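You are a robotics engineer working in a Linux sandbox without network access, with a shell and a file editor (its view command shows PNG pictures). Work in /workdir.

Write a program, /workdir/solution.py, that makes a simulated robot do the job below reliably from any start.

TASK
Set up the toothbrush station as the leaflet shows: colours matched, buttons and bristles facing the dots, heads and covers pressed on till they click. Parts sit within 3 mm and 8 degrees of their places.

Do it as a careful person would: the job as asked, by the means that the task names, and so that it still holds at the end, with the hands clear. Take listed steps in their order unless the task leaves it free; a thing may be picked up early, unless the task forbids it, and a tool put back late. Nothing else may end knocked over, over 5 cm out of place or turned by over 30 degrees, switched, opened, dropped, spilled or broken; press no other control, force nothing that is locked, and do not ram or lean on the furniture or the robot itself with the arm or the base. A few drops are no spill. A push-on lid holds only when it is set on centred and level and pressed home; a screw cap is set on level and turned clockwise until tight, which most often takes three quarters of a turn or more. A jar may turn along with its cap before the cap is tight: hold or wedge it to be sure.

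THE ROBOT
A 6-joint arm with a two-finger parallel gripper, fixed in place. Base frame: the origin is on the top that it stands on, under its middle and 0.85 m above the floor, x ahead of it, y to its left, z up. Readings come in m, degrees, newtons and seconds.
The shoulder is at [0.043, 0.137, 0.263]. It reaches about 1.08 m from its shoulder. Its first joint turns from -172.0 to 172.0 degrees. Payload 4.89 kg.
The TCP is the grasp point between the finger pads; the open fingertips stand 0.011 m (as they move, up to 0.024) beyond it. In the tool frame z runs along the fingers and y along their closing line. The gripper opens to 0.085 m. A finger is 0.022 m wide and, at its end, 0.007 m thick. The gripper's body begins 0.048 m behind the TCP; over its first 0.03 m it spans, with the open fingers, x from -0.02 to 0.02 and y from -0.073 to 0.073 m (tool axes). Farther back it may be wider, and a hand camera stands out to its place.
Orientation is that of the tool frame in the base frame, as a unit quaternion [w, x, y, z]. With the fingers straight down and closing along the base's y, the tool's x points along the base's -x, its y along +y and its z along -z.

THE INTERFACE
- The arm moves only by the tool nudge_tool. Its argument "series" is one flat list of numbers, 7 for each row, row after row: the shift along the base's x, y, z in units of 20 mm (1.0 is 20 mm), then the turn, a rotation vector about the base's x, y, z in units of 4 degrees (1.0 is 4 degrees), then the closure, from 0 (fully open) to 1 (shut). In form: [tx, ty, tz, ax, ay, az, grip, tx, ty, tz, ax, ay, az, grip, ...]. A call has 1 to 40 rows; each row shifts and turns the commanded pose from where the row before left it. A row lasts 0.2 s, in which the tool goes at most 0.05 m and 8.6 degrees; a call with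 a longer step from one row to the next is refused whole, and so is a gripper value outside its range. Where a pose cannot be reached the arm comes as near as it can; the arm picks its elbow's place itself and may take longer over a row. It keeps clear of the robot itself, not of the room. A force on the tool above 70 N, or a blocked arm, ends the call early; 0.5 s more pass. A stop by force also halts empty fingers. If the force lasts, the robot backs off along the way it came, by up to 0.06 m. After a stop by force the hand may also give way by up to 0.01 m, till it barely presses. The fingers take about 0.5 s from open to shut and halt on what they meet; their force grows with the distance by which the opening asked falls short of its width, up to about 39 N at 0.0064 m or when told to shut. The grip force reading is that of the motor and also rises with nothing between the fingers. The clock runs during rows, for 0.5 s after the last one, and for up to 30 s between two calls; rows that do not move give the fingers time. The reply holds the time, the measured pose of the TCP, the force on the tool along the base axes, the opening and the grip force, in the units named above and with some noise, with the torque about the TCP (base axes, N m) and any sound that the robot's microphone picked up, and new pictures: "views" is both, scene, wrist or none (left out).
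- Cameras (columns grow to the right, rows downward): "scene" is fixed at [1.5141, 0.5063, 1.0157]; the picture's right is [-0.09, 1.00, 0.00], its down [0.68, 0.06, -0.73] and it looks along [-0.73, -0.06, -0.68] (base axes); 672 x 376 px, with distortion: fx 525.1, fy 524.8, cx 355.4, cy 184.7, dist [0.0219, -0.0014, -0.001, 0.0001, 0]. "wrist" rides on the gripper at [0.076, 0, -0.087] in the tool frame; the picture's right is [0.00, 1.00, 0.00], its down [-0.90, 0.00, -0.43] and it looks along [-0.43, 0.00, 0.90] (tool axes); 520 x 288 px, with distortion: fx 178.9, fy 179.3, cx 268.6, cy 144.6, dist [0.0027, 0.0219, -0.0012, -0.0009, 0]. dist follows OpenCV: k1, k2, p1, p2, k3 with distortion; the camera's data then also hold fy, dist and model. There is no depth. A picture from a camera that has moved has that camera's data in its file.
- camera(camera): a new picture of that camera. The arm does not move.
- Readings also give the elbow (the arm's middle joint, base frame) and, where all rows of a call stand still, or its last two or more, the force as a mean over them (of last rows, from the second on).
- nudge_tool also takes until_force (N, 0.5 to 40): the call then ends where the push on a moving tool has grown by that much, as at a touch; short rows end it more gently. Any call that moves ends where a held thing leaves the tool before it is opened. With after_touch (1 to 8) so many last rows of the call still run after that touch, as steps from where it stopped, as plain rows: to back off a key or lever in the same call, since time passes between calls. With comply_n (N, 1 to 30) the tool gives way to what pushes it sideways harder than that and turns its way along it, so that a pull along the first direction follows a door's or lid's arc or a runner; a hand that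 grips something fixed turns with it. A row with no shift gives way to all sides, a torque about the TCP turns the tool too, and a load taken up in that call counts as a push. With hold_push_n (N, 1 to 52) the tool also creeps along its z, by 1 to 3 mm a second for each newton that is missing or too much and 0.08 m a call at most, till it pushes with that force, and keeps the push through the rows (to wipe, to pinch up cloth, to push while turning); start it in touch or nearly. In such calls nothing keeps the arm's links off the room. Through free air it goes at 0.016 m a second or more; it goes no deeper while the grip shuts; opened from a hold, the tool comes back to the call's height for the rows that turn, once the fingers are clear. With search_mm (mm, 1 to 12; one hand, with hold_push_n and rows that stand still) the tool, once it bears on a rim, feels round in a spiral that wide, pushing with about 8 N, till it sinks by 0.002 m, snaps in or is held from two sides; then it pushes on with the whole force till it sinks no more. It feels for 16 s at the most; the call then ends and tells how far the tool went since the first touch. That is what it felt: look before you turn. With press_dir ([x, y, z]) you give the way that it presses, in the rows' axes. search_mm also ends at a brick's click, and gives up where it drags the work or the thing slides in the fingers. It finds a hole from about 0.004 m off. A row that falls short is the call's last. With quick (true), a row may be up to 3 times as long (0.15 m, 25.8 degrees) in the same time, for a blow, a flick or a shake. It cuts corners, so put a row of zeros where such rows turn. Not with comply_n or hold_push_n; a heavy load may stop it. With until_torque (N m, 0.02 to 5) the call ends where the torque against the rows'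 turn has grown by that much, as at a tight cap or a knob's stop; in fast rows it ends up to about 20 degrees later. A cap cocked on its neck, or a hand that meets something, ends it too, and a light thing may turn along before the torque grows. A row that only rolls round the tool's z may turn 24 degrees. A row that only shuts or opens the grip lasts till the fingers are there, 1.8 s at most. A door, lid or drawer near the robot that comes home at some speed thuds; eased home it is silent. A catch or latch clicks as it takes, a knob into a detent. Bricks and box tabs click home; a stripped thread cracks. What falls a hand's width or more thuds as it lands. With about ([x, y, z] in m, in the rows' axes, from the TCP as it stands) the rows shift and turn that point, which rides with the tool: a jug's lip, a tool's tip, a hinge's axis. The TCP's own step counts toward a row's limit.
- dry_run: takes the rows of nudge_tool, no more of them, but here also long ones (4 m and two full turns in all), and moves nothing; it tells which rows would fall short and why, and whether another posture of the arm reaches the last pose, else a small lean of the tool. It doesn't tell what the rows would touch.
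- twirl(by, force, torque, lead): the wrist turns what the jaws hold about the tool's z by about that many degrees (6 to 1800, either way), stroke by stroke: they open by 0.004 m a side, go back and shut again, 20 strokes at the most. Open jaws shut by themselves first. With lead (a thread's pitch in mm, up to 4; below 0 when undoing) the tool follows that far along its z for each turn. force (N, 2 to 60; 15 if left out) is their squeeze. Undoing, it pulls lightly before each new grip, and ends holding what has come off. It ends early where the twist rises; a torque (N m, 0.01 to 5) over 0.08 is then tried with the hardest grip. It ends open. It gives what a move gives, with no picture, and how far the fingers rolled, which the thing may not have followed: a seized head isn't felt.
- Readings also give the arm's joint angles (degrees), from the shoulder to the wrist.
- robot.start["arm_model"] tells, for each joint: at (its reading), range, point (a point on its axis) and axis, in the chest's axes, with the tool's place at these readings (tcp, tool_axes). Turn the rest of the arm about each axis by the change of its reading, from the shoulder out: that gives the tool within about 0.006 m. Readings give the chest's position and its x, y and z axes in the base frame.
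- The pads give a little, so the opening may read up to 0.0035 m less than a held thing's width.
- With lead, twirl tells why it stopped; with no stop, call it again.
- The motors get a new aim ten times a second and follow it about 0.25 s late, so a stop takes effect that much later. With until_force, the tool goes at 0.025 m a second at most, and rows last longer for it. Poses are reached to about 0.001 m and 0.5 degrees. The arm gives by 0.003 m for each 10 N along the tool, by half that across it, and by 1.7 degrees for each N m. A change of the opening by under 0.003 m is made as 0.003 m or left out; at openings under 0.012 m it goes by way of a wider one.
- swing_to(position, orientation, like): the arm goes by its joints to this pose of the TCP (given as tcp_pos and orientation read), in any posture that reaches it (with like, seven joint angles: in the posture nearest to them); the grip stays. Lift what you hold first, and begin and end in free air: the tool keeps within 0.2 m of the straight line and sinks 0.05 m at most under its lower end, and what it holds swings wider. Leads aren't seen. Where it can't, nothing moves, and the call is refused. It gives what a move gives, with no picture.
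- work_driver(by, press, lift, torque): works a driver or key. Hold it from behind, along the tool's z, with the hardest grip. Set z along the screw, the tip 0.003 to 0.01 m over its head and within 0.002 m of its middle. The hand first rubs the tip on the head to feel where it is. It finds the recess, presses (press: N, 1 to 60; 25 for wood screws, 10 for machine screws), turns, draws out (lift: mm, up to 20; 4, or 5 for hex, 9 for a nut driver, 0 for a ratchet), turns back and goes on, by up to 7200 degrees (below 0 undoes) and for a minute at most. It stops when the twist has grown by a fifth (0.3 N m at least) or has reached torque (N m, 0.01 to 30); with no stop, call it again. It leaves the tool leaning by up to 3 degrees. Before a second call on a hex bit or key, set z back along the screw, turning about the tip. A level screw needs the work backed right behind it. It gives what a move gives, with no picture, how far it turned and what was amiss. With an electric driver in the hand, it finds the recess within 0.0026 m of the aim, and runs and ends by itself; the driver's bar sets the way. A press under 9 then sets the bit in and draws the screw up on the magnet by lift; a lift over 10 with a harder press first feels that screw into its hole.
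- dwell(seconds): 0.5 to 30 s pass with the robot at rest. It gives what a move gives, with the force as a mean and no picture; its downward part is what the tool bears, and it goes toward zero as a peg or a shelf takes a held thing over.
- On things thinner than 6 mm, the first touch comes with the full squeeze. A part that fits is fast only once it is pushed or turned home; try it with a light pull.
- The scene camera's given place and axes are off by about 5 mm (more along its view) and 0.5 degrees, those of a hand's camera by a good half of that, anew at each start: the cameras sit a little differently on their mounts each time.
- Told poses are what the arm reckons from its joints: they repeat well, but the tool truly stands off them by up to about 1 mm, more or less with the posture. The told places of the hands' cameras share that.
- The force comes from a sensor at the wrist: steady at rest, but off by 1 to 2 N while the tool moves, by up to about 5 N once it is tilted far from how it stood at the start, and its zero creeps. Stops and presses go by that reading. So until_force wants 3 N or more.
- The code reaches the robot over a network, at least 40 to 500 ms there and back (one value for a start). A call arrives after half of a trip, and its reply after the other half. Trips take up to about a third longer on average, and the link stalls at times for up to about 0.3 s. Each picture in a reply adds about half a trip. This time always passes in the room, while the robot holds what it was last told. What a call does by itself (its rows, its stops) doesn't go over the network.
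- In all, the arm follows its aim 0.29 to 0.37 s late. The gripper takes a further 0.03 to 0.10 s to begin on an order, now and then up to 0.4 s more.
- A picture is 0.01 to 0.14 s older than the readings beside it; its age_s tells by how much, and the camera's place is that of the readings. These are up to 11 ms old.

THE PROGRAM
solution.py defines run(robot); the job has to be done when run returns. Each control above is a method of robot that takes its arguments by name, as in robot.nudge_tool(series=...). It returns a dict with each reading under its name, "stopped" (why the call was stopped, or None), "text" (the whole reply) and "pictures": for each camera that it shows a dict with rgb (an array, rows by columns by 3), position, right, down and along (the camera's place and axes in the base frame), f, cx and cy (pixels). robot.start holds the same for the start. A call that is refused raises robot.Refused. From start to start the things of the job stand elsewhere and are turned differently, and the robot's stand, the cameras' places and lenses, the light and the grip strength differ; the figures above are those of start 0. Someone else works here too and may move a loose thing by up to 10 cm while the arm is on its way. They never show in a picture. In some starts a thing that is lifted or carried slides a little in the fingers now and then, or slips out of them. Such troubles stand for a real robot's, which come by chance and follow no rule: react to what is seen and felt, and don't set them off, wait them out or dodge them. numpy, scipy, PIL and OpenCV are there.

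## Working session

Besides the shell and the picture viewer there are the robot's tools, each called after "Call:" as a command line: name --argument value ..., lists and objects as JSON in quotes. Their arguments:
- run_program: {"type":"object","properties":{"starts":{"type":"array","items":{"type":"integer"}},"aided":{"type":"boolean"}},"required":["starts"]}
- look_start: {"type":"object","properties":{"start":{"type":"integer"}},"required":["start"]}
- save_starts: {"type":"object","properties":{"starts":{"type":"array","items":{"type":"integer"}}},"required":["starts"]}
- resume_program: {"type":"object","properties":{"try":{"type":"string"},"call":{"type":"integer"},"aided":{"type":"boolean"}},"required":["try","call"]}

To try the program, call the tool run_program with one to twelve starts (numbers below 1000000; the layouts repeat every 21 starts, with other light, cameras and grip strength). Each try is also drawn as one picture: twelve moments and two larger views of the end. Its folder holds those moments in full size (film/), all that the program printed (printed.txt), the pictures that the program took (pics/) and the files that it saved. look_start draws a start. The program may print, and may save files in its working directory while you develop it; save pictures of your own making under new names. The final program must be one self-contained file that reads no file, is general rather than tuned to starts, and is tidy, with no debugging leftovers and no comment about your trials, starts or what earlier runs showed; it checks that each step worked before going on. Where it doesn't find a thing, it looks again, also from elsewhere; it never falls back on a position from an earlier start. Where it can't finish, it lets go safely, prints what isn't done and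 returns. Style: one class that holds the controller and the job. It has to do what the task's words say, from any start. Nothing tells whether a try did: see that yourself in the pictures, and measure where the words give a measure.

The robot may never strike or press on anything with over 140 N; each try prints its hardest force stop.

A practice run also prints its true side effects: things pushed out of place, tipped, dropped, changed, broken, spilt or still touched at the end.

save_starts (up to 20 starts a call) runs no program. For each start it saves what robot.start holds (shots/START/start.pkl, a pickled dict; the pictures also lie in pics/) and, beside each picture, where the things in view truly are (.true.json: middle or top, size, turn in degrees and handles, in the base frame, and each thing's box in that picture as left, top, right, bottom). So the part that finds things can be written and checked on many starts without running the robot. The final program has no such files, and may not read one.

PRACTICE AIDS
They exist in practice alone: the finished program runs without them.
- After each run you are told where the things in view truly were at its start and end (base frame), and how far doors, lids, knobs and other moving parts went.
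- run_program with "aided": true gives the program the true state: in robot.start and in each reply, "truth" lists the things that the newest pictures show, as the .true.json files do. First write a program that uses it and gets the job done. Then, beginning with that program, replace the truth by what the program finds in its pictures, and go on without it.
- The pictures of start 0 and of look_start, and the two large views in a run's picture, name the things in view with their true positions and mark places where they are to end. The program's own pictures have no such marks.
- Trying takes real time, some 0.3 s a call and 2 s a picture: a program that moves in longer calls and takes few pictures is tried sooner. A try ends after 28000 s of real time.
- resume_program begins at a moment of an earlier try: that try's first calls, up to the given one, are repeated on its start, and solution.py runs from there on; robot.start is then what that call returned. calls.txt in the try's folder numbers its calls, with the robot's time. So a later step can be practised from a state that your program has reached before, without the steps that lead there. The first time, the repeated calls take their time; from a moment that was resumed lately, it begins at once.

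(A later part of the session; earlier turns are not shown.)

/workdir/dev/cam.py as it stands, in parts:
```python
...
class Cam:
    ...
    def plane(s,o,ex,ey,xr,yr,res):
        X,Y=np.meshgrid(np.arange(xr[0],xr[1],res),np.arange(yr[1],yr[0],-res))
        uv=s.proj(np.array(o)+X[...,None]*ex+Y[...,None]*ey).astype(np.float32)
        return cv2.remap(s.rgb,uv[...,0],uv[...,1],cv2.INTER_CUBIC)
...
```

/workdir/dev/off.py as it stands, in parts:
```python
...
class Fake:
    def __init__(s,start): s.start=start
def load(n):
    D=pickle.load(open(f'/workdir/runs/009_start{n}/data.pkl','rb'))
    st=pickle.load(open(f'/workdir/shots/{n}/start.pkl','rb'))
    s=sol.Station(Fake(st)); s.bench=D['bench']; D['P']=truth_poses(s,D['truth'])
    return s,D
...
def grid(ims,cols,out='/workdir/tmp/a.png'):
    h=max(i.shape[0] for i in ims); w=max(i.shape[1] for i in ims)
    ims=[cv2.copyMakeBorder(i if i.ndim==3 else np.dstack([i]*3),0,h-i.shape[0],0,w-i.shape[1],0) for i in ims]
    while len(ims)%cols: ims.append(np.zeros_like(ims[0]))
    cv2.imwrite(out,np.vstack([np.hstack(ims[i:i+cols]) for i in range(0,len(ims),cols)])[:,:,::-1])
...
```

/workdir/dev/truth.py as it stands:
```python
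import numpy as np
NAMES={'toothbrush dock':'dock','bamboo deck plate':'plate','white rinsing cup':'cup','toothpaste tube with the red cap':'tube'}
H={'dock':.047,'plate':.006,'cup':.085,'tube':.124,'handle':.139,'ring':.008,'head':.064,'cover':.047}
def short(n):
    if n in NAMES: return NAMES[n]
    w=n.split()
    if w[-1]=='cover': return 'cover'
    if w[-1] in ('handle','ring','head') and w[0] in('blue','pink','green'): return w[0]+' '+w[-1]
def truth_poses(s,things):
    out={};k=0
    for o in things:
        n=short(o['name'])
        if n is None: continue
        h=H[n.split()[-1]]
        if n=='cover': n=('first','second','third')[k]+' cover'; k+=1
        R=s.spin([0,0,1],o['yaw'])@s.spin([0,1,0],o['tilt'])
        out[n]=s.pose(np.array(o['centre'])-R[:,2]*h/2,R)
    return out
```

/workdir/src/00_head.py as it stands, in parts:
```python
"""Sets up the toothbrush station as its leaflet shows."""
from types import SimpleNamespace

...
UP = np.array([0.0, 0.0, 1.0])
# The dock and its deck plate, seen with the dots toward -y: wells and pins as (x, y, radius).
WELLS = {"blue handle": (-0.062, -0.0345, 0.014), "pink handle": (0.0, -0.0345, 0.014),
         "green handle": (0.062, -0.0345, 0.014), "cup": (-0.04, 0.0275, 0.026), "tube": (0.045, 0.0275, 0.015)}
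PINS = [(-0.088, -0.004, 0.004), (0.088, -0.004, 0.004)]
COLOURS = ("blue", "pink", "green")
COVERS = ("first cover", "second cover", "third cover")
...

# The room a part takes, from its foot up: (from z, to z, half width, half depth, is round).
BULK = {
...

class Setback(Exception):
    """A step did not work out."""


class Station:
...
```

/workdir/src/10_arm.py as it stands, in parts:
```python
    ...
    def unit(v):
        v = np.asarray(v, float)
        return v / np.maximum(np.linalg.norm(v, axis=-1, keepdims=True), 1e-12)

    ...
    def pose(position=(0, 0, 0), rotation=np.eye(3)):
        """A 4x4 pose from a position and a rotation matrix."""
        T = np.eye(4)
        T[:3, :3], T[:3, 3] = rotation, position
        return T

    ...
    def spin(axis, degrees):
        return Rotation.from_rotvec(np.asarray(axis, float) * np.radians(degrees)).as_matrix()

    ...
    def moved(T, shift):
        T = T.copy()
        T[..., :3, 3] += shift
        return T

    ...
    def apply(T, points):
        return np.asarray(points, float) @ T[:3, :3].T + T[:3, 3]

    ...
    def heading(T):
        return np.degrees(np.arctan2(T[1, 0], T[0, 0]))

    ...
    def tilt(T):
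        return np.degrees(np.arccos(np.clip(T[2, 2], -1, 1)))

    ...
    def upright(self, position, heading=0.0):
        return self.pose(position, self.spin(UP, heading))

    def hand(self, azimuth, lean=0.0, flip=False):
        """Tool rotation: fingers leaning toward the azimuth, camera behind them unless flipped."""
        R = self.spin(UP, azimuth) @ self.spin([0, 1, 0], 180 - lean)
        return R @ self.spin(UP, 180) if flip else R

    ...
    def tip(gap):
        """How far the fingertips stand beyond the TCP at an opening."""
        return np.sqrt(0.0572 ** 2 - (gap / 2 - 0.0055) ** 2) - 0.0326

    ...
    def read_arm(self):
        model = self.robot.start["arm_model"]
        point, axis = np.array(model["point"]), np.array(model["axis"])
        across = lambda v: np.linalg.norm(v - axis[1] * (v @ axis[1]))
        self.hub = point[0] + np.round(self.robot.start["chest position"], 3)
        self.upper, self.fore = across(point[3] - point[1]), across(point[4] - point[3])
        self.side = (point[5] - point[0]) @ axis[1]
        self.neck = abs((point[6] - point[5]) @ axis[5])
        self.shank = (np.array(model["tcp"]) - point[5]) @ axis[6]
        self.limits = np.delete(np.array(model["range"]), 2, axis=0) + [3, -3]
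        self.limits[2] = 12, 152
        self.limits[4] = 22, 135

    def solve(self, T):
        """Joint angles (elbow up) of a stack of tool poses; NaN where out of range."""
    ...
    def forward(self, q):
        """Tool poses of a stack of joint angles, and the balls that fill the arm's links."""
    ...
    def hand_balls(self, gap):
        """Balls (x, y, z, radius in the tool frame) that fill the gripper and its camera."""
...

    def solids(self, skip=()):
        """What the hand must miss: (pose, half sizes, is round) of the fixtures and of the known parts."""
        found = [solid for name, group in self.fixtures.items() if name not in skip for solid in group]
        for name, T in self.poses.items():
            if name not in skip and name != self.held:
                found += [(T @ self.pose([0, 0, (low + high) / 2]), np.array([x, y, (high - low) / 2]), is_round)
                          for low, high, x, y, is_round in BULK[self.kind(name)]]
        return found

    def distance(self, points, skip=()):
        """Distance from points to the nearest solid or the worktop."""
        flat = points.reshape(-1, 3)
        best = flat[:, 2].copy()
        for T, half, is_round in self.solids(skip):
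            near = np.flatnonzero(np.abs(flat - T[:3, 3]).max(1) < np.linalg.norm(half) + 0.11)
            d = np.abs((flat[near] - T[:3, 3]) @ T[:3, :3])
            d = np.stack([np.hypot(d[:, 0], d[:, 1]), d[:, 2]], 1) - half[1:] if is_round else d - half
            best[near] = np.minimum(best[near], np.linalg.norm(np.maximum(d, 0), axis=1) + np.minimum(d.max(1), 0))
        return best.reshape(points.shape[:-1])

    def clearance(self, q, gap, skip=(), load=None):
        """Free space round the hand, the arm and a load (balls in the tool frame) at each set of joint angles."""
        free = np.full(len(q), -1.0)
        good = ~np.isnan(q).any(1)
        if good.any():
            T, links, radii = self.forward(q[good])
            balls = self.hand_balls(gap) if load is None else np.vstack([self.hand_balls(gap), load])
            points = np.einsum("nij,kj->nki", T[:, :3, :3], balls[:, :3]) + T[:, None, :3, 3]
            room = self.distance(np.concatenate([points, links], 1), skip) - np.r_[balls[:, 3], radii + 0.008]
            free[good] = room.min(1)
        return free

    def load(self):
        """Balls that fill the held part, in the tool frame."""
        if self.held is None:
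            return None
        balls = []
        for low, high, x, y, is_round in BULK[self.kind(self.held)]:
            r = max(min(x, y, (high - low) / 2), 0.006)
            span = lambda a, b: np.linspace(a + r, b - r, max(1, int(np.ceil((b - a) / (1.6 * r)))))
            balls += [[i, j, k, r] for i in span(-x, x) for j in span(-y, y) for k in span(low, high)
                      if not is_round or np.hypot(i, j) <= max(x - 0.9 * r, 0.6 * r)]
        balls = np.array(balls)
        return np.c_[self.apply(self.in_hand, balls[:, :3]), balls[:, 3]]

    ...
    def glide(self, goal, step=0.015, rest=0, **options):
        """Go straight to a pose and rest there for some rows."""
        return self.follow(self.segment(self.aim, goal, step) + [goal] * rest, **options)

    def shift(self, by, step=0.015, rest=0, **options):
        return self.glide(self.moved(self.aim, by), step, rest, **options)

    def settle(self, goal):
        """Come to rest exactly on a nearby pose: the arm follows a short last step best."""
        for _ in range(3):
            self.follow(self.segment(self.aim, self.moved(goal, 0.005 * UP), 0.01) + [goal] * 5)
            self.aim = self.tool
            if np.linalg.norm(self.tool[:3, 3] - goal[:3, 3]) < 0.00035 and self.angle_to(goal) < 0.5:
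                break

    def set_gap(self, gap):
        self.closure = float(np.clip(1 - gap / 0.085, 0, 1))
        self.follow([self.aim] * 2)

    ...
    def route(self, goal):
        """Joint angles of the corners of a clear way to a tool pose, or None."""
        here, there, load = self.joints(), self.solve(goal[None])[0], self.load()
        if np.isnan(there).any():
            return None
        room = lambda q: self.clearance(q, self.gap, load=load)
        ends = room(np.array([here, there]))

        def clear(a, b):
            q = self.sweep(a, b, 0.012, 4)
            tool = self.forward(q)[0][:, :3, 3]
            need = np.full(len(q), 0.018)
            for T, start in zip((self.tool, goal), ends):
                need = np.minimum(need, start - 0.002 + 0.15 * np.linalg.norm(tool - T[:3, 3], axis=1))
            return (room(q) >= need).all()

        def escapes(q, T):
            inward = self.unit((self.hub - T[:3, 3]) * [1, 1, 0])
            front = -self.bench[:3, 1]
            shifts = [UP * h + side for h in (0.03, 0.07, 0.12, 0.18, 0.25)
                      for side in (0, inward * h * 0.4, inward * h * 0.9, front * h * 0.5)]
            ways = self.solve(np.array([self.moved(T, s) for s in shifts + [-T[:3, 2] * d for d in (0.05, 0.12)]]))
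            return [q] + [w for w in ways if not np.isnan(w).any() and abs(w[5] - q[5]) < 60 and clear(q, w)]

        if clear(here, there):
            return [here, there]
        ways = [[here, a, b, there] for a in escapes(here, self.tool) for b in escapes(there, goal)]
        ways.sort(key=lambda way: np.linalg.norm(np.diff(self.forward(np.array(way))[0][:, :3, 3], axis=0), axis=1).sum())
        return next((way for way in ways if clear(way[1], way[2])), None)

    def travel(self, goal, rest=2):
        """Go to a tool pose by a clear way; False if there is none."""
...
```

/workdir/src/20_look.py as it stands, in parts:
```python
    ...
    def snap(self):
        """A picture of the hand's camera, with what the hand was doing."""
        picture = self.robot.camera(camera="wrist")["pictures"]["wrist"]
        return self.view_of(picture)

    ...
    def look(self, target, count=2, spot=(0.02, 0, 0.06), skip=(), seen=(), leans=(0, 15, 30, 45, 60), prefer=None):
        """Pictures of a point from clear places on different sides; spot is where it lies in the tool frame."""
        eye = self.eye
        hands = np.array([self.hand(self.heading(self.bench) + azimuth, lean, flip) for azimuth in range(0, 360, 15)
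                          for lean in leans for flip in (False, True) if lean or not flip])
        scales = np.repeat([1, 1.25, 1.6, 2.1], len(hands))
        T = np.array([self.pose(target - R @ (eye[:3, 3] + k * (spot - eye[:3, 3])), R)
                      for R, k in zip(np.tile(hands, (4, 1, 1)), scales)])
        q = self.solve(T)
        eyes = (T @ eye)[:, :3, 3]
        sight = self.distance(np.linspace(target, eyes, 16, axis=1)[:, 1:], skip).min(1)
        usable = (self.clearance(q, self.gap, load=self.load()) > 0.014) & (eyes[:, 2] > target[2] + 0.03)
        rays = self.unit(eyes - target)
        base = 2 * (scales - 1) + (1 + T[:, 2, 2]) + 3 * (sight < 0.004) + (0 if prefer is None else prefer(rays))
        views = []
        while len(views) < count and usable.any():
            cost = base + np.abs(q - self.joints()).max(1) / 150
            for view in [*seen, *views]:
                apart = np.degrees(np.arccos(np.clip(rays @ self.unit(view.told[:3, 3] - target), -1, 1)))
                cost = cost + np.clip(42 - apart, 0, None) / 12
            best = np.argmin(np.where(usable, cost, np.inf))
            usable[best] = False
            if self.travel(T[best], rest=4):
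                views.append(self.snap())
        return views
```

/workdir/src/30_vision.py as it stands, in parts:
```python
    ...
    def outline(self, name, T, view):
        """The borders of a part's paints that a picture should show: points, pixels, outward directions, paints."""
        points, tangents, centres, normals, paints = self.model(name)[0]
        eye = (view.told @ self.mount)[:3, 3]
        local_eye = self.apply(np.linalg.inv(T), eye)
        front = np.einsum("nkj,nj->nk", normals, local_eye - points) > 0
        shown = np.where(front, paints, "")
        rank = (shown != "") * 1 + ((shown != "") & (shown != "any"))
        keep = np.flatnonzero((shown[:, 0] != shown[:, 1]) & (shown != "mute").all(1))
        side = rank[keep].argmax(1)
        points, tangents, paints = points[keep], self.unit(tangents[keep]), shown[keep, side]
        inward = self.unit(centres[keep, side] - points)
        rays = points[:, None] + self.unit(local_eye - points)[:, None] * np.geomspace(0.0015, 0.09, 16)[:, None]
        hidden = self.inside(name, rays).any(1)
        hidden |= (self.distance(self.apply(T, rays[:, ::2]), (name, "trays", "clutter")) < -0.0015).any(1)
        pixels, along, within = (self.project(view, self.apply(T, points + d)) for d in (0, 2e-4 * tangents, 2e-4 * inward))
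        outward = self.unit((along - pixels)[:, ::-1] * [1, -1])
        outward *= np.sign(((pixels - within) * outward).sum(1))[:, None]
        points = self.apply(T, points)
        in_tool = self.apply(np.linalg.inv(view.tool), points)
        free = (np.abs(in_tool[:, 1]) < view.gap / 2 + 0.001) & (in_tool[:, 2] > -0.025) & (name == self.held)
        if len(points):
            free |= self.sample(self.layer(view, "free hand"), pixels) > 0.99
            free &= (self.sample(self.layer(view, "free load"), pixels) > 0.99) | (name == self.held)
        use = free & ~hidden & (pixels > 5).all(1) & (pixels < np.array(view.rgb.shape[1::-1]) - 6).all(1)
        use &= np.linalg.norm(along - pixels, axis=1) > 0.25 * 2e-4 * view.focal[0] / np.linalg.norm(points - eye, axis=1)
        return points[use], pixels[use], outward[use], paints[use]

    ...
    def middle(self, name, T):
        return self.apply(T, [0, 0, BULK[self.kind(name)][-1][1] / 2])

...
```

View /workdir/tmp/a.png

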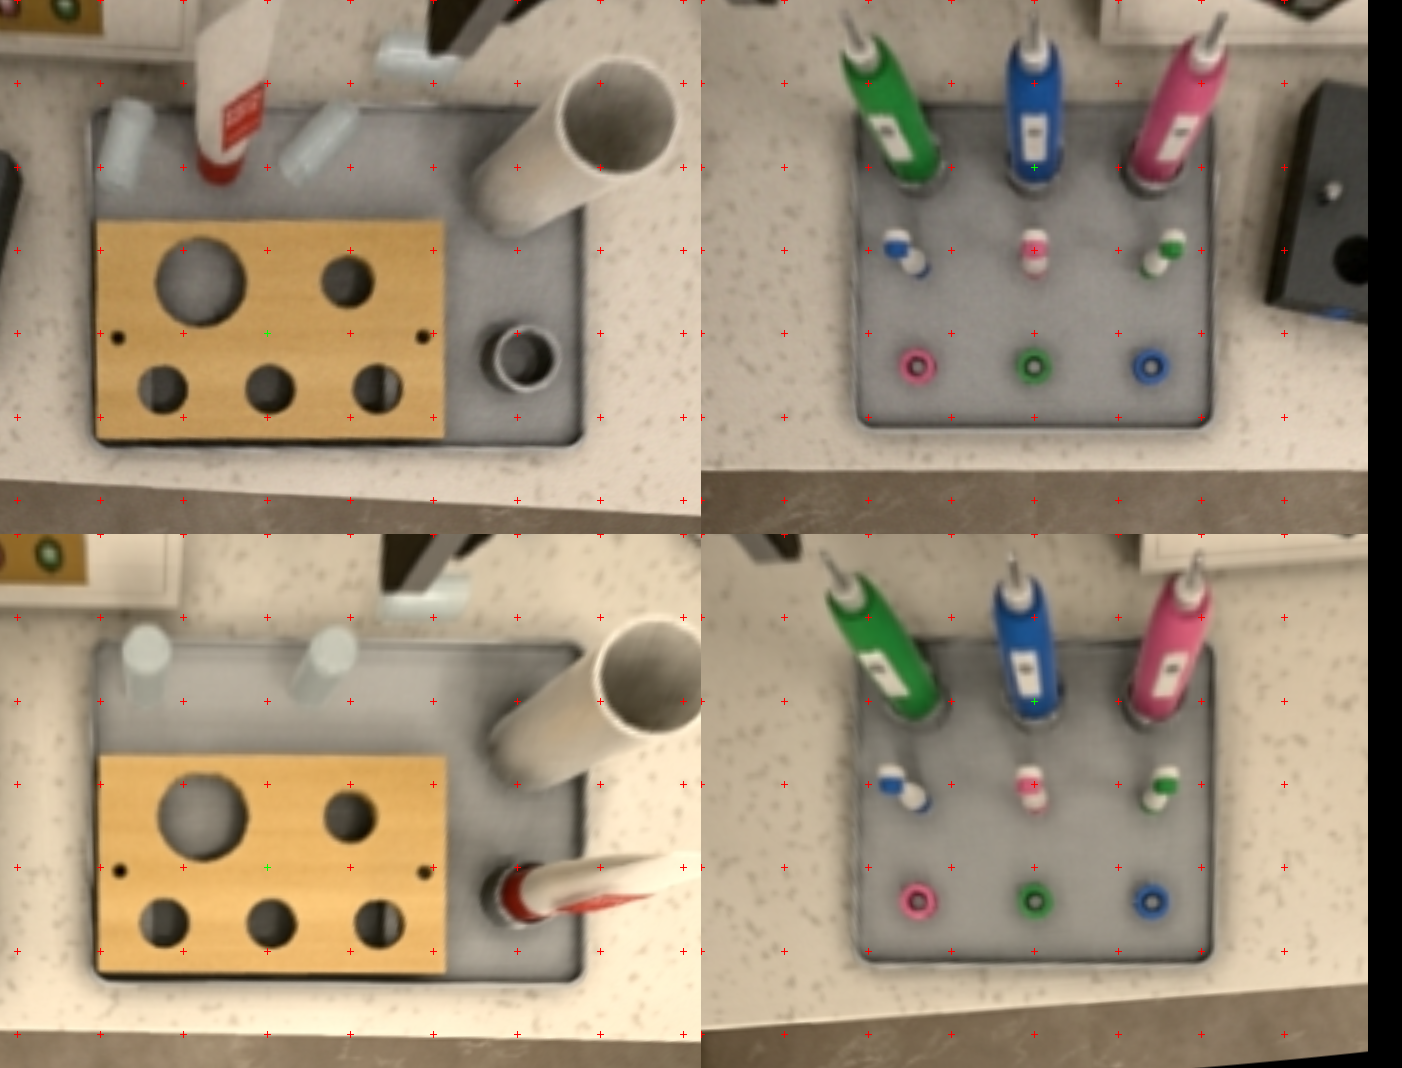

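```bash
cd /workdir
python3 - <<'E'
p='src/10_arm.py'; t=open(p).read()
old=t[t.index('    def clearance'):t.index('    def load')]
new='''    def clearance(self, q, gap, skip=(), load=None):
        """Free space round each ball of the hand, a load and the arm, at each set of joint angles."""
        balls = self.hand_balls(gap) if load is None else np.vstack([self.hand_balls(gap), load])
        good = ~np.isnan(q).any(1)
        T, links, radii = self.forward(q[good])
        points = np.einsum("nij,kj->nki", T[:, :3, :3], balls[:, :3]) + T[:, None, :3, 3]
        free = np.full((len(q), len(balls) + len(radii)), -1.0)
        free[good] = self.distance(np.concatenate([points, links], 1), skip) - np.r_[balls[:, 3], radii + 0.008]
        return free

'''
t=t.replace(old,new).replace('room = lambda q: self.clearance(q, self.gap, load=load)','room = lambda q: self.clearance(q, self.gap, load=load).min(1)')
old=t[t.index('    def solids'):t.index('    def distance')]
new='''    def solids(self, skip=()):
        """What the hand must miss: (pose, half sizes, is round) of the fixtures and of the known parts."""
        found = [solid for name, group in self.fixtures.items() if name not in skip for solid in group]
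        for name, T in self.poses.items():
            if name not in skip and name != self.held:
                found += [(T @ self.pose([*(at or (0, 0)), (low + high) / 2]), np.array([x, y or x, (high - low) / 2]), not y)
                          for low, high, x, y, *at in BULK[self.kind(name)]]
        return found

'''
t=t.replace(old,new)
old=t[t.index('        for low, high, x, y, is_round in BULK[self.kind(self.held)]'):t.index('        balls = np.array(balls)\n        return np.c_[self.apply(self.in_hand')]
new='''        for low, high, x, y in BULK[self.kind(self.held)]:
            r = max(min(x, y or x, (high - low) / 2), 0.006)
            span = lambda a, b: np.linspace(a + r, b - r, max(1, int(np.ceil((b - a) / (1.6 * r)))))
            places = [(i, j) for i in span(-x, x) for j in span(-y, y)] if y else [(0, 0)]
            balls += [[i, j, k, r if y else x] for i, j in places for k in span(low, high)]
'''
t=t.replace(old,new)
open(p,'w').write(t)
p='src/20_look.py'; t=open(p).read()
t=t.replace('self.clearance(q, self.gap, load=self.load()) > 0.014','self.clearance(q, self.gap, load=self.load()).min(1) > 0.014')
open(p,'w').write(t)
p='src/30_vision.py'; t=open(p).read()
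t=t.replace('(name, "trays", "clutter")','(name, "rack", "tray", "clutter")').replace('BULK[self.kind(name)][-1][1] / 2])','max(row[1] for row in BULK[self.kind(name)]) / 2])')
open(p,'w').write(t)
p='src/00_head.py'; t=open(p).read()
old=t[t.index('# The room a part takes'):t.index('class Setback')]
new='''# The room a thing takes: (from z, to z, half width, half depth or 0 if round, and x, y if off its middle).
# The rack is the tray of the handles, heads and rings; the other tray holds the rest.
BULK = {
    "dock": [(0, 0.035, 0.1, 0.0625)] + [(0.035, 0.047, r, 0, x, y) for x, y, r in PINS],
    "leaflet": [],
    "rack": [(0, 0.006, 0.11, 0.1)] + [(0, 0.012, 0.002, 0.1, x, 0) for x in (-0.108, 0.108)]
            + [(0, 0.012, 0.11, 0.002, 0, y) for y in (-0.098, 0.098)]
            + [(0, 0.027, 0.018, 0, x, 0.06) for x in (-0.07, 0, 0.07)],
    "tray": [(0, 0.006, 0.15, 0.105), (0, 0.022, 0.019, 0, 0.108, -0.05)]
            + [(0, 0.012, 0.002, 0.105, x, 0) for x in (-0.148, 0.148)]
            + [(0, 0.012, 0.15, 0.002, 0, y) for y in (-0.103, 0.103)]
            + [(0, 0.018, 0.012, 0.06, x, -0.035) for x in (-0.122, 0.038)],
    "plate": [(0, 0.006, 0.1, 0.0625)],
    "cup": [(0, 0.04, 0.0265, 0), (0.04, 0.085, 0.0285, 0)],
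    "tube": [(0, 0.055, 0.015, 0), (0.055, 0.09, 0.018, 0.011), (0.09, 0.125, 0.0215, 0.006)],
    "handle": [(0, 0.112, 0.0132, 0), (0.112, 0.139, 0.005, 0)],
    "ring": [(0, 0.008, 0.01, 0)],
    "head": [(0, 0.064, 0.007, 0)],
    "cover": [(0, 0.047, 0.013, 0)],
}

# Where parts are held: (height, width there, turns about the part's axis, pitches from that axis).
ANY_TURN = range(0, 360, 15)
GRIPS = {
    "cup": [(0.066, 0.055, ANY_TURN, (0, 20, 35, 45, 55, 135))],
    "tube": [(0.113, 0.008, (0, 180), (0, 15)), (0.066, 0.027, ANY_TURN, (35, 45, 55, 65))],
    "handle": [(0.102, 0.0245, ANY_TURN, (0, 45, 55))],
    "ring": [(0.011, 0.02, ANY_TURN, (0, 15)), (0.004, 0.02, ANY_TURN, (45,))],
    "head": [(0.015, 0.0136, ANY_TURN, (0, 45, 55))],
    "cover": [(0.032, 0.026, ANY_TURN, (0, 15, 30, 45, 55, 65)), (0.018, 0.026, ANY_TURN, (135,))],
}

# Seats: the part that carries it, its height there, how far above that it starts to engage, the most pitch of the hand.
SEATS = {"plate": ("dock", 0.035, 0.012, 0), "cup": ("dock", 0.012, 0.029, 60), "tube": ("dock", 0.012, 0.029, 70),
         "handle": ("dock", 0.012, 0.029, 60), "ring": ("handle", 0.112, 0.027, 20),
         "head": ("handle", 0.121, 0.018, 20), "cover": ("head", 0.02, 0.044, 20)}


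'''
t=t.replace(old,new)
open(p,'w').write(t)
E
cat > src/40_hands.py <<'E'

    # ------------------------------------------------------------ planning a hold

    def grasps(self, name, T):
        """Ways to hold a part that stands at a pose: the tool's pose in the part's frame, and what goes with it."""
        found = []

        def add(point, width, turn, pitch, flip, depth, cost, play=0.014):
            R = self.hand(turn, pitch, flip)
            found.append(SimpleNamespace(pose=self.pose(point + R[:, 2] * (depth - self.tip(width)), R), width=width,
                                         opening=min(width + play, 0.085), pitch=pitch, cost=cost,
                                         style=(point[2], pitch, flip, depth)))

        if name == "plate":
            for well in ("cup", "tube"):
                a, b = np.array(WELLS["pink handle"]), np.array(WELLS[well])
                along = self.unit(np.r_[b[:2] - a[:2], 0])
                ends = [np.r_[w[:2], 0.006] + side * along * np.sqrt(w[2] ** 2 - 0.011 ** 2) for w, side in ((a, 1), (b, -1))]
                for side in (90, -90):
                    add(np.mean(ends, 0), np.linalg.norm(ends[1] - ends[0]),
                        np.degrees(np.arctan2(along[1], along[0])) + side, 0, False, 0.0055, 0.5 * (well == "tube"), 0.009)
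            return found
        level = np.cross(T[:3, 2], UP) @ T[:3, :3]
        for height, width, turns, pitches in GRIPS[self.kind(name)]:
            if 30 < self.tilt(T) < 150:
                turns = np.degrees(np.arctan2(level[1], level[0])) + np.array([90, -90])
            for turn, pitch, flip in product(turns, pitches, (False, True)):
                for depth in (0.0095, 0.005, 0.001, -0.003) if pitch > 20 else (0.0095,):
                    if pitch or not flip:
                        add(np.array([0, 0, height]), width, turn, pitch, flip, depth,
                            abs(pitch - 45 * (pitch > 20)) / 30 + 2 * (pitch > 20) + 150 * (0.0095 - depth))
        return found

    def rate(self, name, T, grasps):
        """What it costs to hold a part at a pose by each grasp; infinite where the arm cannot get in and out."""
        tools = T @ np.array([grasp.pose for grasp in grasps])
        q = self.solve(np.array([tools @ self.pose([0, 0, -d]) for d in (0, 0.025, 0.06)] + [self.moved(tools, 0.06 * UP)]))
        openings = np.array([grasp.opening for grasp in grasps])
        cost = np.full(len(grasps), np.inf)
        known = self.poses
        self.poses = {**known, name: T}
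        for opening in set(openings):
            these = (openings == opening) & ~np.isnan(q).any((0, 2)) & (np.ptp(q[..., 5], axis=0) < 60)
            if these.any():
                room = self.clearance(q[:, these].reshape(-1, 6), opening, ("plate", "dock") if name == "plate" else ())
                room = room.reshape(len(q), these.sum(), -1).min(0)
                tight = np.sqrt(np.exp(-np.maximum(room, 0) / 0.005).sum(1))
                cost[these] = np.where(room.min(1) > 0.0008, 2 * tight + np.abs(q[0, these, 5]) / 200
                                       + np.clip(35 - q[0, these, 2], 0, None) / 20, np.inf)
        self.poses = known
        return cost

    def plan(self, name, goal, any_turn, most_pitch=180):
        """The best grasps that serve both where a part is and at a goal, with the goal turned to suit if it may be."""
        T = self.poses[name]
        grasps = [grasp for grasp in self.grasps(name, T) if grasp.pitch <= most_pitch]
        here = self.rate(name, T, grasps) + [grasp.cost for grasp in grasps]
        grasps, here = [grasp for grasp, cost in zip(grasps, here) if cost < np.inf], here[here < np.inf]
        if not grasps:
            return []
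        options = []
        if any_turn:
            styles = {grasp.style for grasp in grasps}
            others = [grasp for grasp in self.grasps(name, goal) if grasp.style in styles]
            for other, there in zip(others, self.rate(name, goal, others)):
                options += [(cost + there, grasp, goal @ other.pose @ np.linalg.inv(grasp.pose))
                            for grasp, cost in zip(grasps, here) if grasp.style == other.style and there < np.inf]
        else:
            options = [(cost, grasp, goal) for grasp, cost in zip(grasps, here + self.rate(name, goal, grasps))
                       if cost < np.inf]
        swing = lambda grasp, end: np.linalg.norm((end @ grasp.pose - T @ grasp.pose)[:3, :3]) / 5
        options.sort(key=lambda option: option[0] + swing(*option[1:]))
        return [option[1:] for option in options]

    def carrier(self, name):
        kind = SEATS[self.kind(name)][0]
        if kind == "dock":
            return kind
        return (COLOURS[COVERS.index(name)] if name in COVERS else name.split()[0]) + " " + kind

    def seat(self, name):
        """The pose in which a part belongs."""
        x, y, _ = WELLS.get(name, (0, 0, 0))
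        return self.poses[self.carrier(name)] @ self.pose([x, y, SEATS[self.kind(name)][1]])

    # ------------------------------------------------------------ taking and setting down

    def take(self, name, grasp, views):
        """Pick a part up, after a last look at it from just above."""
        T = self.poses[name]
        self.set_gap(max(grasp.opening, 0.05))
        if not self.travel(T @ grasp.pose @ self.pose([0, 0, -0.06]), rest=4):
            raise Setback("no clear way to the " + name)
        if not self.examine(name, views + [self.snap()]):
            raise Setback("the " + name + " is no longer where it was")
        T = self.carried(T, self.poses[name], name)
        self.set_gap(grasp.opening)
        goal = T @ grasp.pose
        self.settle(goal @ self.pose([0, 0, -0.035]))
        if self.glide(goal, 0.005, rest=2, until_force=6):
            raise Setback("the hand met something on its way to the " + name)
        self.set_gap(0)
        if abs(self.gap - grasp.width) > 0.007:
            raise Setback("the " + name + " is not in the hand")
        self.held, self.in_hand = name, np.linalg.inv(self.tool) @ T
        self.in_hand[1, 3] = np.linalg.inv(grasp.pose)[1, 3]
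        if self.shift(0.03 * UP, 0.005) or self.shift(0.02 * UP, 0.01, rest=3):
            raise Setback("the " + name + " did not come up")

    def carried(self, before, after, name):
        """A newly measured pose, turned about its own axis like the earlier one if the part is round."""
        if self.kind(name) not in ("cup", "ring", "cover"):
            return after
        return after @ self.pose(rotation=self.spin(UP, self.heading(np.linalg.inv(after) @ before)))

    def release(self, grasp):
        """Open the fingers a little and draw them back."""
        self.poses[self.held] = self.tool @ self.in_hand
        self.held = None
        self.set_gap(grasp.opening)
        self.glide(self.aim @ self.pose([0, 0, -0.02]), 0.005)
        self.glide(self.aim @ self.pose([0, 0, -0.04]), 0.012)
E
sed -i 's/^from types import SimpleNamespace/from itertools import product\nfrom types import SimpleNamespace/' src/00_head.py
cat > tmp/t7.py <<'E'
import sys; sys.path.insert(0,'/workdir/dev')
from off import *
def world(n):
    st=pickle.load(open(f'/workdir/shots/{n}/start.pkl','rb')); s=sol.Station(Fake(st))
    import json
    tr=json.load(open(glob.glob(f'/workdir/shots/{n}/pics/*scene*.true.json')[0])); tr=tr['things'] if isinstance(tr,dict) else tr
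    P=truth_poses(s,tr); setup(s,P); return s,P
def setup(s,P):
    s.poses=P; hd=round(s.heading(P['plate'])/45)*45; c=sum(P[k+' ring'][:3,3] for k in sol.COLOURS)/3; B=s.upright([0,0,0],hd)
    v=(c@B[:3,1]+P['plate'][:3,3]@B[:3,1])/2+0.085; u=(P['plate'][:3,3]@B[:3,0]+c@B[:3,0])/2-0.675
    s.bench=s.upright(s.apply(B,[u,v,0]),hd)
    s.fixtures['leaflet']=[(s.bench@s.pose([.68,.165,.135],s.spin([1,0,0],-26)),np.array([.225,.015,.16]),False)]
    P['tray']=P['plate']@s.pose([.042,.035,0]); P['tray'][2,3]=0
    P['rack']=s.upright(c*[1,1,0],s.heading(P['blue ring']))@s.pose([0,.06,0]); P['dock'][2,3]=0
if __name__=='__main__':
  for n in range(21):
    s,P=world(n); out=[]; t=time.time()
    if len(P)<18: print(n,'missing',len(P)); continue
    for name in ['plate','cup','tube']+[c+' '+k for k in('handle','ring','head') for c in sol.COLOURS]+list(sol.COVERS):
        k=s.kind(name); goal=s.seat(name); o=s.plan(name,goal,k in('cup','ring','cover'),sol.SEATS[k][3])
        if o:
            g,e=o[0]; tool=np.linalg.inv(s.bench)@e@g.pose; out.append(f"{name[0]+k[:2]}:{g.pitch}{'f'*g.style[2]}/{round(np.degrees(np.arctan2(-tool[0,1],tool[1,1])))}")
        else:
            o=s.plan(name,goal if k=='tube' else s.upright(s.apply(P['tray'],[-.042,-.035,.006])),True)
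            out.append(f"{name[0]+k[:2]}:"+(f"S{o[0][0].pitch}{'f'*o[0][0].style[2]}" if o else "NONE"))
        s.poses[name]=goal
    print(n,*out,round(time.time()-t))
E
python3 tmp/t7.py
```

```text
0 ppl:0/42 ccu:55/24 ttu:35/9 bha:0/-6 pha:0/-6 gha:45f/-51 bri:0/-21 pri:NONE gri:0/-21 bhe:S55f phe:0/-21 ghe:0/-6 fco:0/-21 sco:0/-6 tco:15/-6 3
1 ppl:0/-50 ccu:20/-23 ttu:35f/67 bha:0/67 pha:0/52 gha:45f/7 bri:0/-23 pri:NONE gri:0/-23 bhe:S55f phe:0/67 ghe:0/67 fco:0/-23 sco:0/-8 tco:0/-8 3
2 ppl:0/-128 ccu:55/4 ttu:45f/19 bha:0/-131 pha:0/-131 gha:45f/-146 bri:0/-26 pri:NONE gri:0/-26 bhe:S55f phe:0/-131 ghe:0/-131 fco:S45 sco:NONE tco:15/-11 3
3 ppl:0/22 ccu:45/34 ttu:0/-11 bha:0/-26 pha:0/-11 gha:45f/-26 bri:0/-26 pri:NONE gri:0/-26 bhe:S55f phe:0/-26 ghe:0/-26 fco:S65f sco:NONE tco:NONE 3
4 ppl:0/40 ccu:55/22 ttu:35/7 bha:0/-23 pha:0/-8 gha:45f/-68 bri:0/-23 pri:NONE gri:0/-23 bhe:S55f phe:0/-23 ghe:0/-23 fco:0/-23 sco:NONE tco:15/-23 3
5 ppl:0/23 ccu:55/20 ttu:35/-10 bha:0/-25 pha:0/-25 gha:0/-40 bri:0/-25 pri:0/-25 gri:0/-25 bhe:S55f phe:0/-40 ghe:0/-25 fco:0/-25 sco:NONE tco:NONE 3
6 ppl:0/-101 ccu:55/16 ttu:45/-134 bha:0/-104 pha:0/-104 gha:45f/-119 bri:0/-14 pri:NONE gri:0/-29 bhe:S55f phe:0/-104 ghe:0/-104 fco:0/-14 sco:NONE tco:NONE 3
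7 ppl:0/-149 ccu:55/13 ttu:45f/-2 bha:0/148 pha:0/28 gha:45f/133 bri:0/-17 pri:NONE gri:0/-17 bhe:S55f phe:0/28 ghe:0/148 fco:0/-17 sco:NONE tco:0/-17 3
8 ppl:0/-56 ccu:45/31 ttu:45/-89 bha:0/-59 pha:0/-59 gha:45f/-89 bri:0/-29 pri:NONE gri:0/-44 bhe:S55f phe:0/-59 ghe:0/-59 fco:0/-14 sco:S65f tco:15/-14 3
9 ppl:0/22 ccu:45/19 ttu:35f/-11 bha:0/-26 pha:0/-26 gha:45f/-56 bri:0/-26 pri:NONE gri:0/-26 bhe:S55f phe:0/-26 ghe:0/-26 fco:0/-11 sco:0/-11 tco:15/-11 3
10 ppl:0/-11 ccu:55/1 ttu:45/136 bha:0/106 pha:0/-14 gha:45f/46 bri:0/-29 pri:NONE gri:0/-14 bhe:S55f phe:0/106 ghe:0/106 fco:0/-14 sco:NONE tco:NONE 3
11 ppl:0/53 ccu:55/35 ttu:45/20 bha:0/-10 pha:0/5 gha:45f/-55 bri:0/-25 pri:NONE gri:0/-25 bhe:S55f phe:0/-10 ghe:0/-10 fco:NONE sco:NONE tco:S55 2
12 ppl:0/-76 ccu:55/11 ttu:45/-109 bha:0/-79 pha:0/-79 gha:45f/-94 bri:0/-19 pri:NONE gri:0/-19 bhe:S55f phe:0/-79 ghe:0/-79 fco:0/-4 sco:NONE tco:15/-19 3
13 ppl:0/47 ccu:55/29 ttu:35f/44 bha:0/-16 pha:0/-1 gha:45f/-46 bri:0/-31 pri:NONE gri:0/-16 bhe:S55f phe:0/-16 ghe:0/-16 fco:S45 sco:NONE tco:NONE 3
14 ppl:0/-70 ccu:55/17 ttu:45/-103 bha:0/-73 pha:0/-73 gha:45f/-103 bri:0/-13 pri:NONE gri:0/-28 bhe:S55f phe:0/-73 ghe:0/-73 fco:NONE sco:0/-13 tco:15/-13 3
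15 ppl:0/-142 ccu:45/-10 ttu:45/20 bha:0/155 pha:0/-145 gha:45f/80 bri:0/-25 pri:NONE gri:0/-25 bhe:S55f phe:0/35 ghe:0/35 fco:0/-10 sco:S45 tco:0/-10 3
16 ppl:0/-42 ccu:55/15 ttu:45/105 bha:0/75 pha:0/60 gha:45f/15 bri:0/-30 pri:NONE gri:0/-15 bhe:S55f phe:0/75 ghe:0/75 fco:0/-15 sco:0/-15 tco:15/-15 3
17 ppl:0/37 ccu:45/19 ttu:35/4 bha:0/-11 pha:0/-11 gha:45f/-11 bri:0/-26 pri:NONE gri:0/-26 bhe:S55f phe:0/-11 ghe:0/-11 fco:0/-11 sco:NONE tco:0/-11 3
18 ppl:0/-123 ccu:55/24 ttu:45/-156 bha:0/-126 pha:0/-126 gha:45f/-141 bri:0/-21 pri:NONE gri:0/-21 bhe:S55f phe:0/-126 ghe:0/-126 fco:0/-6 sco:0/-6 tco:S55 3
19 ppl:0/-30 ccu:45/27 ttu:45/-153 bha:0/-33 pha:0/-33 gha:45f/-63 bri:0/-18 pri:NONE gri:0/-33 bhe:S55f phe:0/-33 ghe:0/-33 fco:0/-18 sco:0/-18 tco:15/-18 2
20 ppl:0/110 ccu:55/17 ttu:45/77 bha:0/47 pha:0/32 gha:45f/2 bri:0/-28 pri:NONE gri:0/-43 bhe:S55f phe:0/47 ghe:0/47 fco:0/-13 sco:0/-13 tco:15/-13 3
```

```bash
cd /workdir; cat > tmp/t8.py <<'E'
import sys; sys.path.insert(0,'/workdir/tmp')
from t7 import *
s,P=world(1); print(s.robot.start['arm_model']['range'], s.limits.tolist(), s.hub,s.upper,s.fore,s.side,s.neck,s.shank)
s.limits[:]=[-999,999]
for n in (0,1,2,3,8):
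  s,P=world(n); s.limits[:]=[-999,999]
  for name,z in (('green handle',.12),('pink ring',.03),('blue head',.035)):
    T=s.pose([*P[name][:2,3],z],s.hand(0)); print(n,name,np.round(s.solve(T[None])[0]),end=' ')
  print()
E
python3 tmp/t8.py
```

```text
[[-170.0, 170.0], [-95.0, 112.0], [0.0, 0.0], [2.0, 164.0], [-66.0, 273.0], [-170.0, 170.0], [-175.0, 175.0]] [[-167.0, 167.0], [-92.0, 109.0], [12.0, 152.0], [-63.0, 270.0], [22.0, 135.0], [-172.0, 172.0]] [0.06  0.    0.263] 0.4249951052824655 0.39193690780094 0.13403420000000002 0.10004075000000001 0.24208403
0 green handle [ 28. -13. 156. 144.  90.  28.] 0 pink ring [  4.  19. 160. 179.  90.   4.] 0 blue head [ 15.  17. 161. 179.  90.  15.] 
1 green handle [-22.  -9. 154. 145.  90. -22.] 1 pink ring [-43.  20. 156. 175.  90. -43.] 1 blue head [-33.  18. 158. 175.  90. -33.] 
2 green handle [-26. -14. 157. 143.  90. -26.] 2 pink ring [-48.  19. 158. 178.  90. -48.] 2 blue head [-38.  17. 161. 178.  90. -38.] 
3 green handle [ 28. -13. 156. 144.  90.  28.] 3 pink ring [  2.  19. 161. 180.  90.   2.] 3 blue head [ 14.  17. 162. 179.  90.  14.] 
8 green handle [-26. -13. 157. 143.  90. -26.] 8 pink ring [-49.  19. 160. 179.  90. -49.] 8 blue head [-38.  17. 162. 179.  90. -38.] 
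```

```bash
cd /workdir; cat > tmp/t8.py <<'E'
import sys; sys.path.insert(0,'/workdir/dev')
from off import *
from cam import Cam
ims=[]
for n in (0,6,5):
    st=pickle.load(open(f'/workdir/shots/{n}/start.pkl','rb')); c=Cam(st['pictures']['scene'])
    im=c.plane([0,0,.03],np.array([1,0,0]),np.array([0,1,0]),(-.3,.45),(-.4,.4),.002).copy()
    for x in np.arange(-.3,.45,.1):
        for y in np.arange(-.4,.4,.1): cv2.drawMarker(im,(int(round((x+.3)/.002)),int(round((.4-y)/.002))),(255,0,0) if abs(x)+abs(y)>1e-6 else (0,255,0),0,7)
    ims.append(im)
grid(ims,3)
E
python3 tmp/t8.py; sed -i 's/self.limits\[2\] = 12, 152/self.limits[2] = 12, 163.5/' src/10_arm.py; python3 tmp/t7.py | cut -c1-200 | head -8
```

```text
0 ppl:0/42 ccu:55/24 ttu:35/9 bha:0/-6 pha:0/-6 gha:0/-6 bri:0/-21 pri:0/-21 gri:0/-21 bhe:0/-21 phe:0/-21 ghe:0/-6 fco:0/-21 sco:0/-6 tco:15/-6 3
1 ppl:0/-50 ccu:20/-23 ttu:35f/67 bha:0/67 pha:0/52 gha:0/52 bri:0/-23 pri:0/-38 gri:0/-23 bhe:0/52 phe:0/67 ghe:0/67 fco:0/-23 sco:0/-8 tco:0/-8 3
2 ppl:0/-128 ccu:55/4 ttu:45f/19 bha:0/-131 pha:0/-131 gha:0/-26 bri:0/-26 pri:0/-26 gri:0/-26 bhe:0/49 phe:0/-131 ghe:0/-131 fco:S45 sco:NONE tco:15/-11 3
3 ppl:0/22 ccu:45/34 ttu:0/-11 bha:0/-26 pha:0/-11 gha:0/-26 bri:0/-26 pri:0/-26 gri:0/-26 bhe:0/-41 phe:0/-26 ghe:0/-26 fco:S65f sco:NONE tco:NONE 3
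4 ppl:0/40 ccu:55/22 ttu:35/7 bha:0/-23 pha:0/-8 gha:0/-23 bri:0/-23 pri:0/-23 gri:0/-23 bhe:0/-23 phe:0/-23 ghe:0/-23 fco:0/-23 sco:NONE tco:15/-23 3
5 ppl:0/23 ccu:55/20 ttu:35/-10 bha:0/-25 pha:0/-25 gha:0/-40 bri:0/-25 pri:0/-25 gri:0/-25 bhe:0/-40 phe:0/-40 ghe:0/-25 fco:0/-25 sco:NONE tco:NONE 3
6 ppl:0/-101 ccu:55/16 ttu:45/-134 bha:0/-104 pha:0/-104 gha:0/-89 bri:0/-14 pri:0/-29 gri:0/-29 bhe:0/-164 phe:0/-104 ghe:0/-104 fco:0/-14 sco:NONE tco:NONE 3
7 ppl:0/-149 ccu:55/13 ttu:45f/-2 bha:0/148 pha:0/28 gha:0/133 bri:0/-17 pri:0/-17 gri:0/-17 bhe:0/28 phe:0/28 ghe:0/148 fco:0/-17 sco:NONE tco:0/-17 3
```

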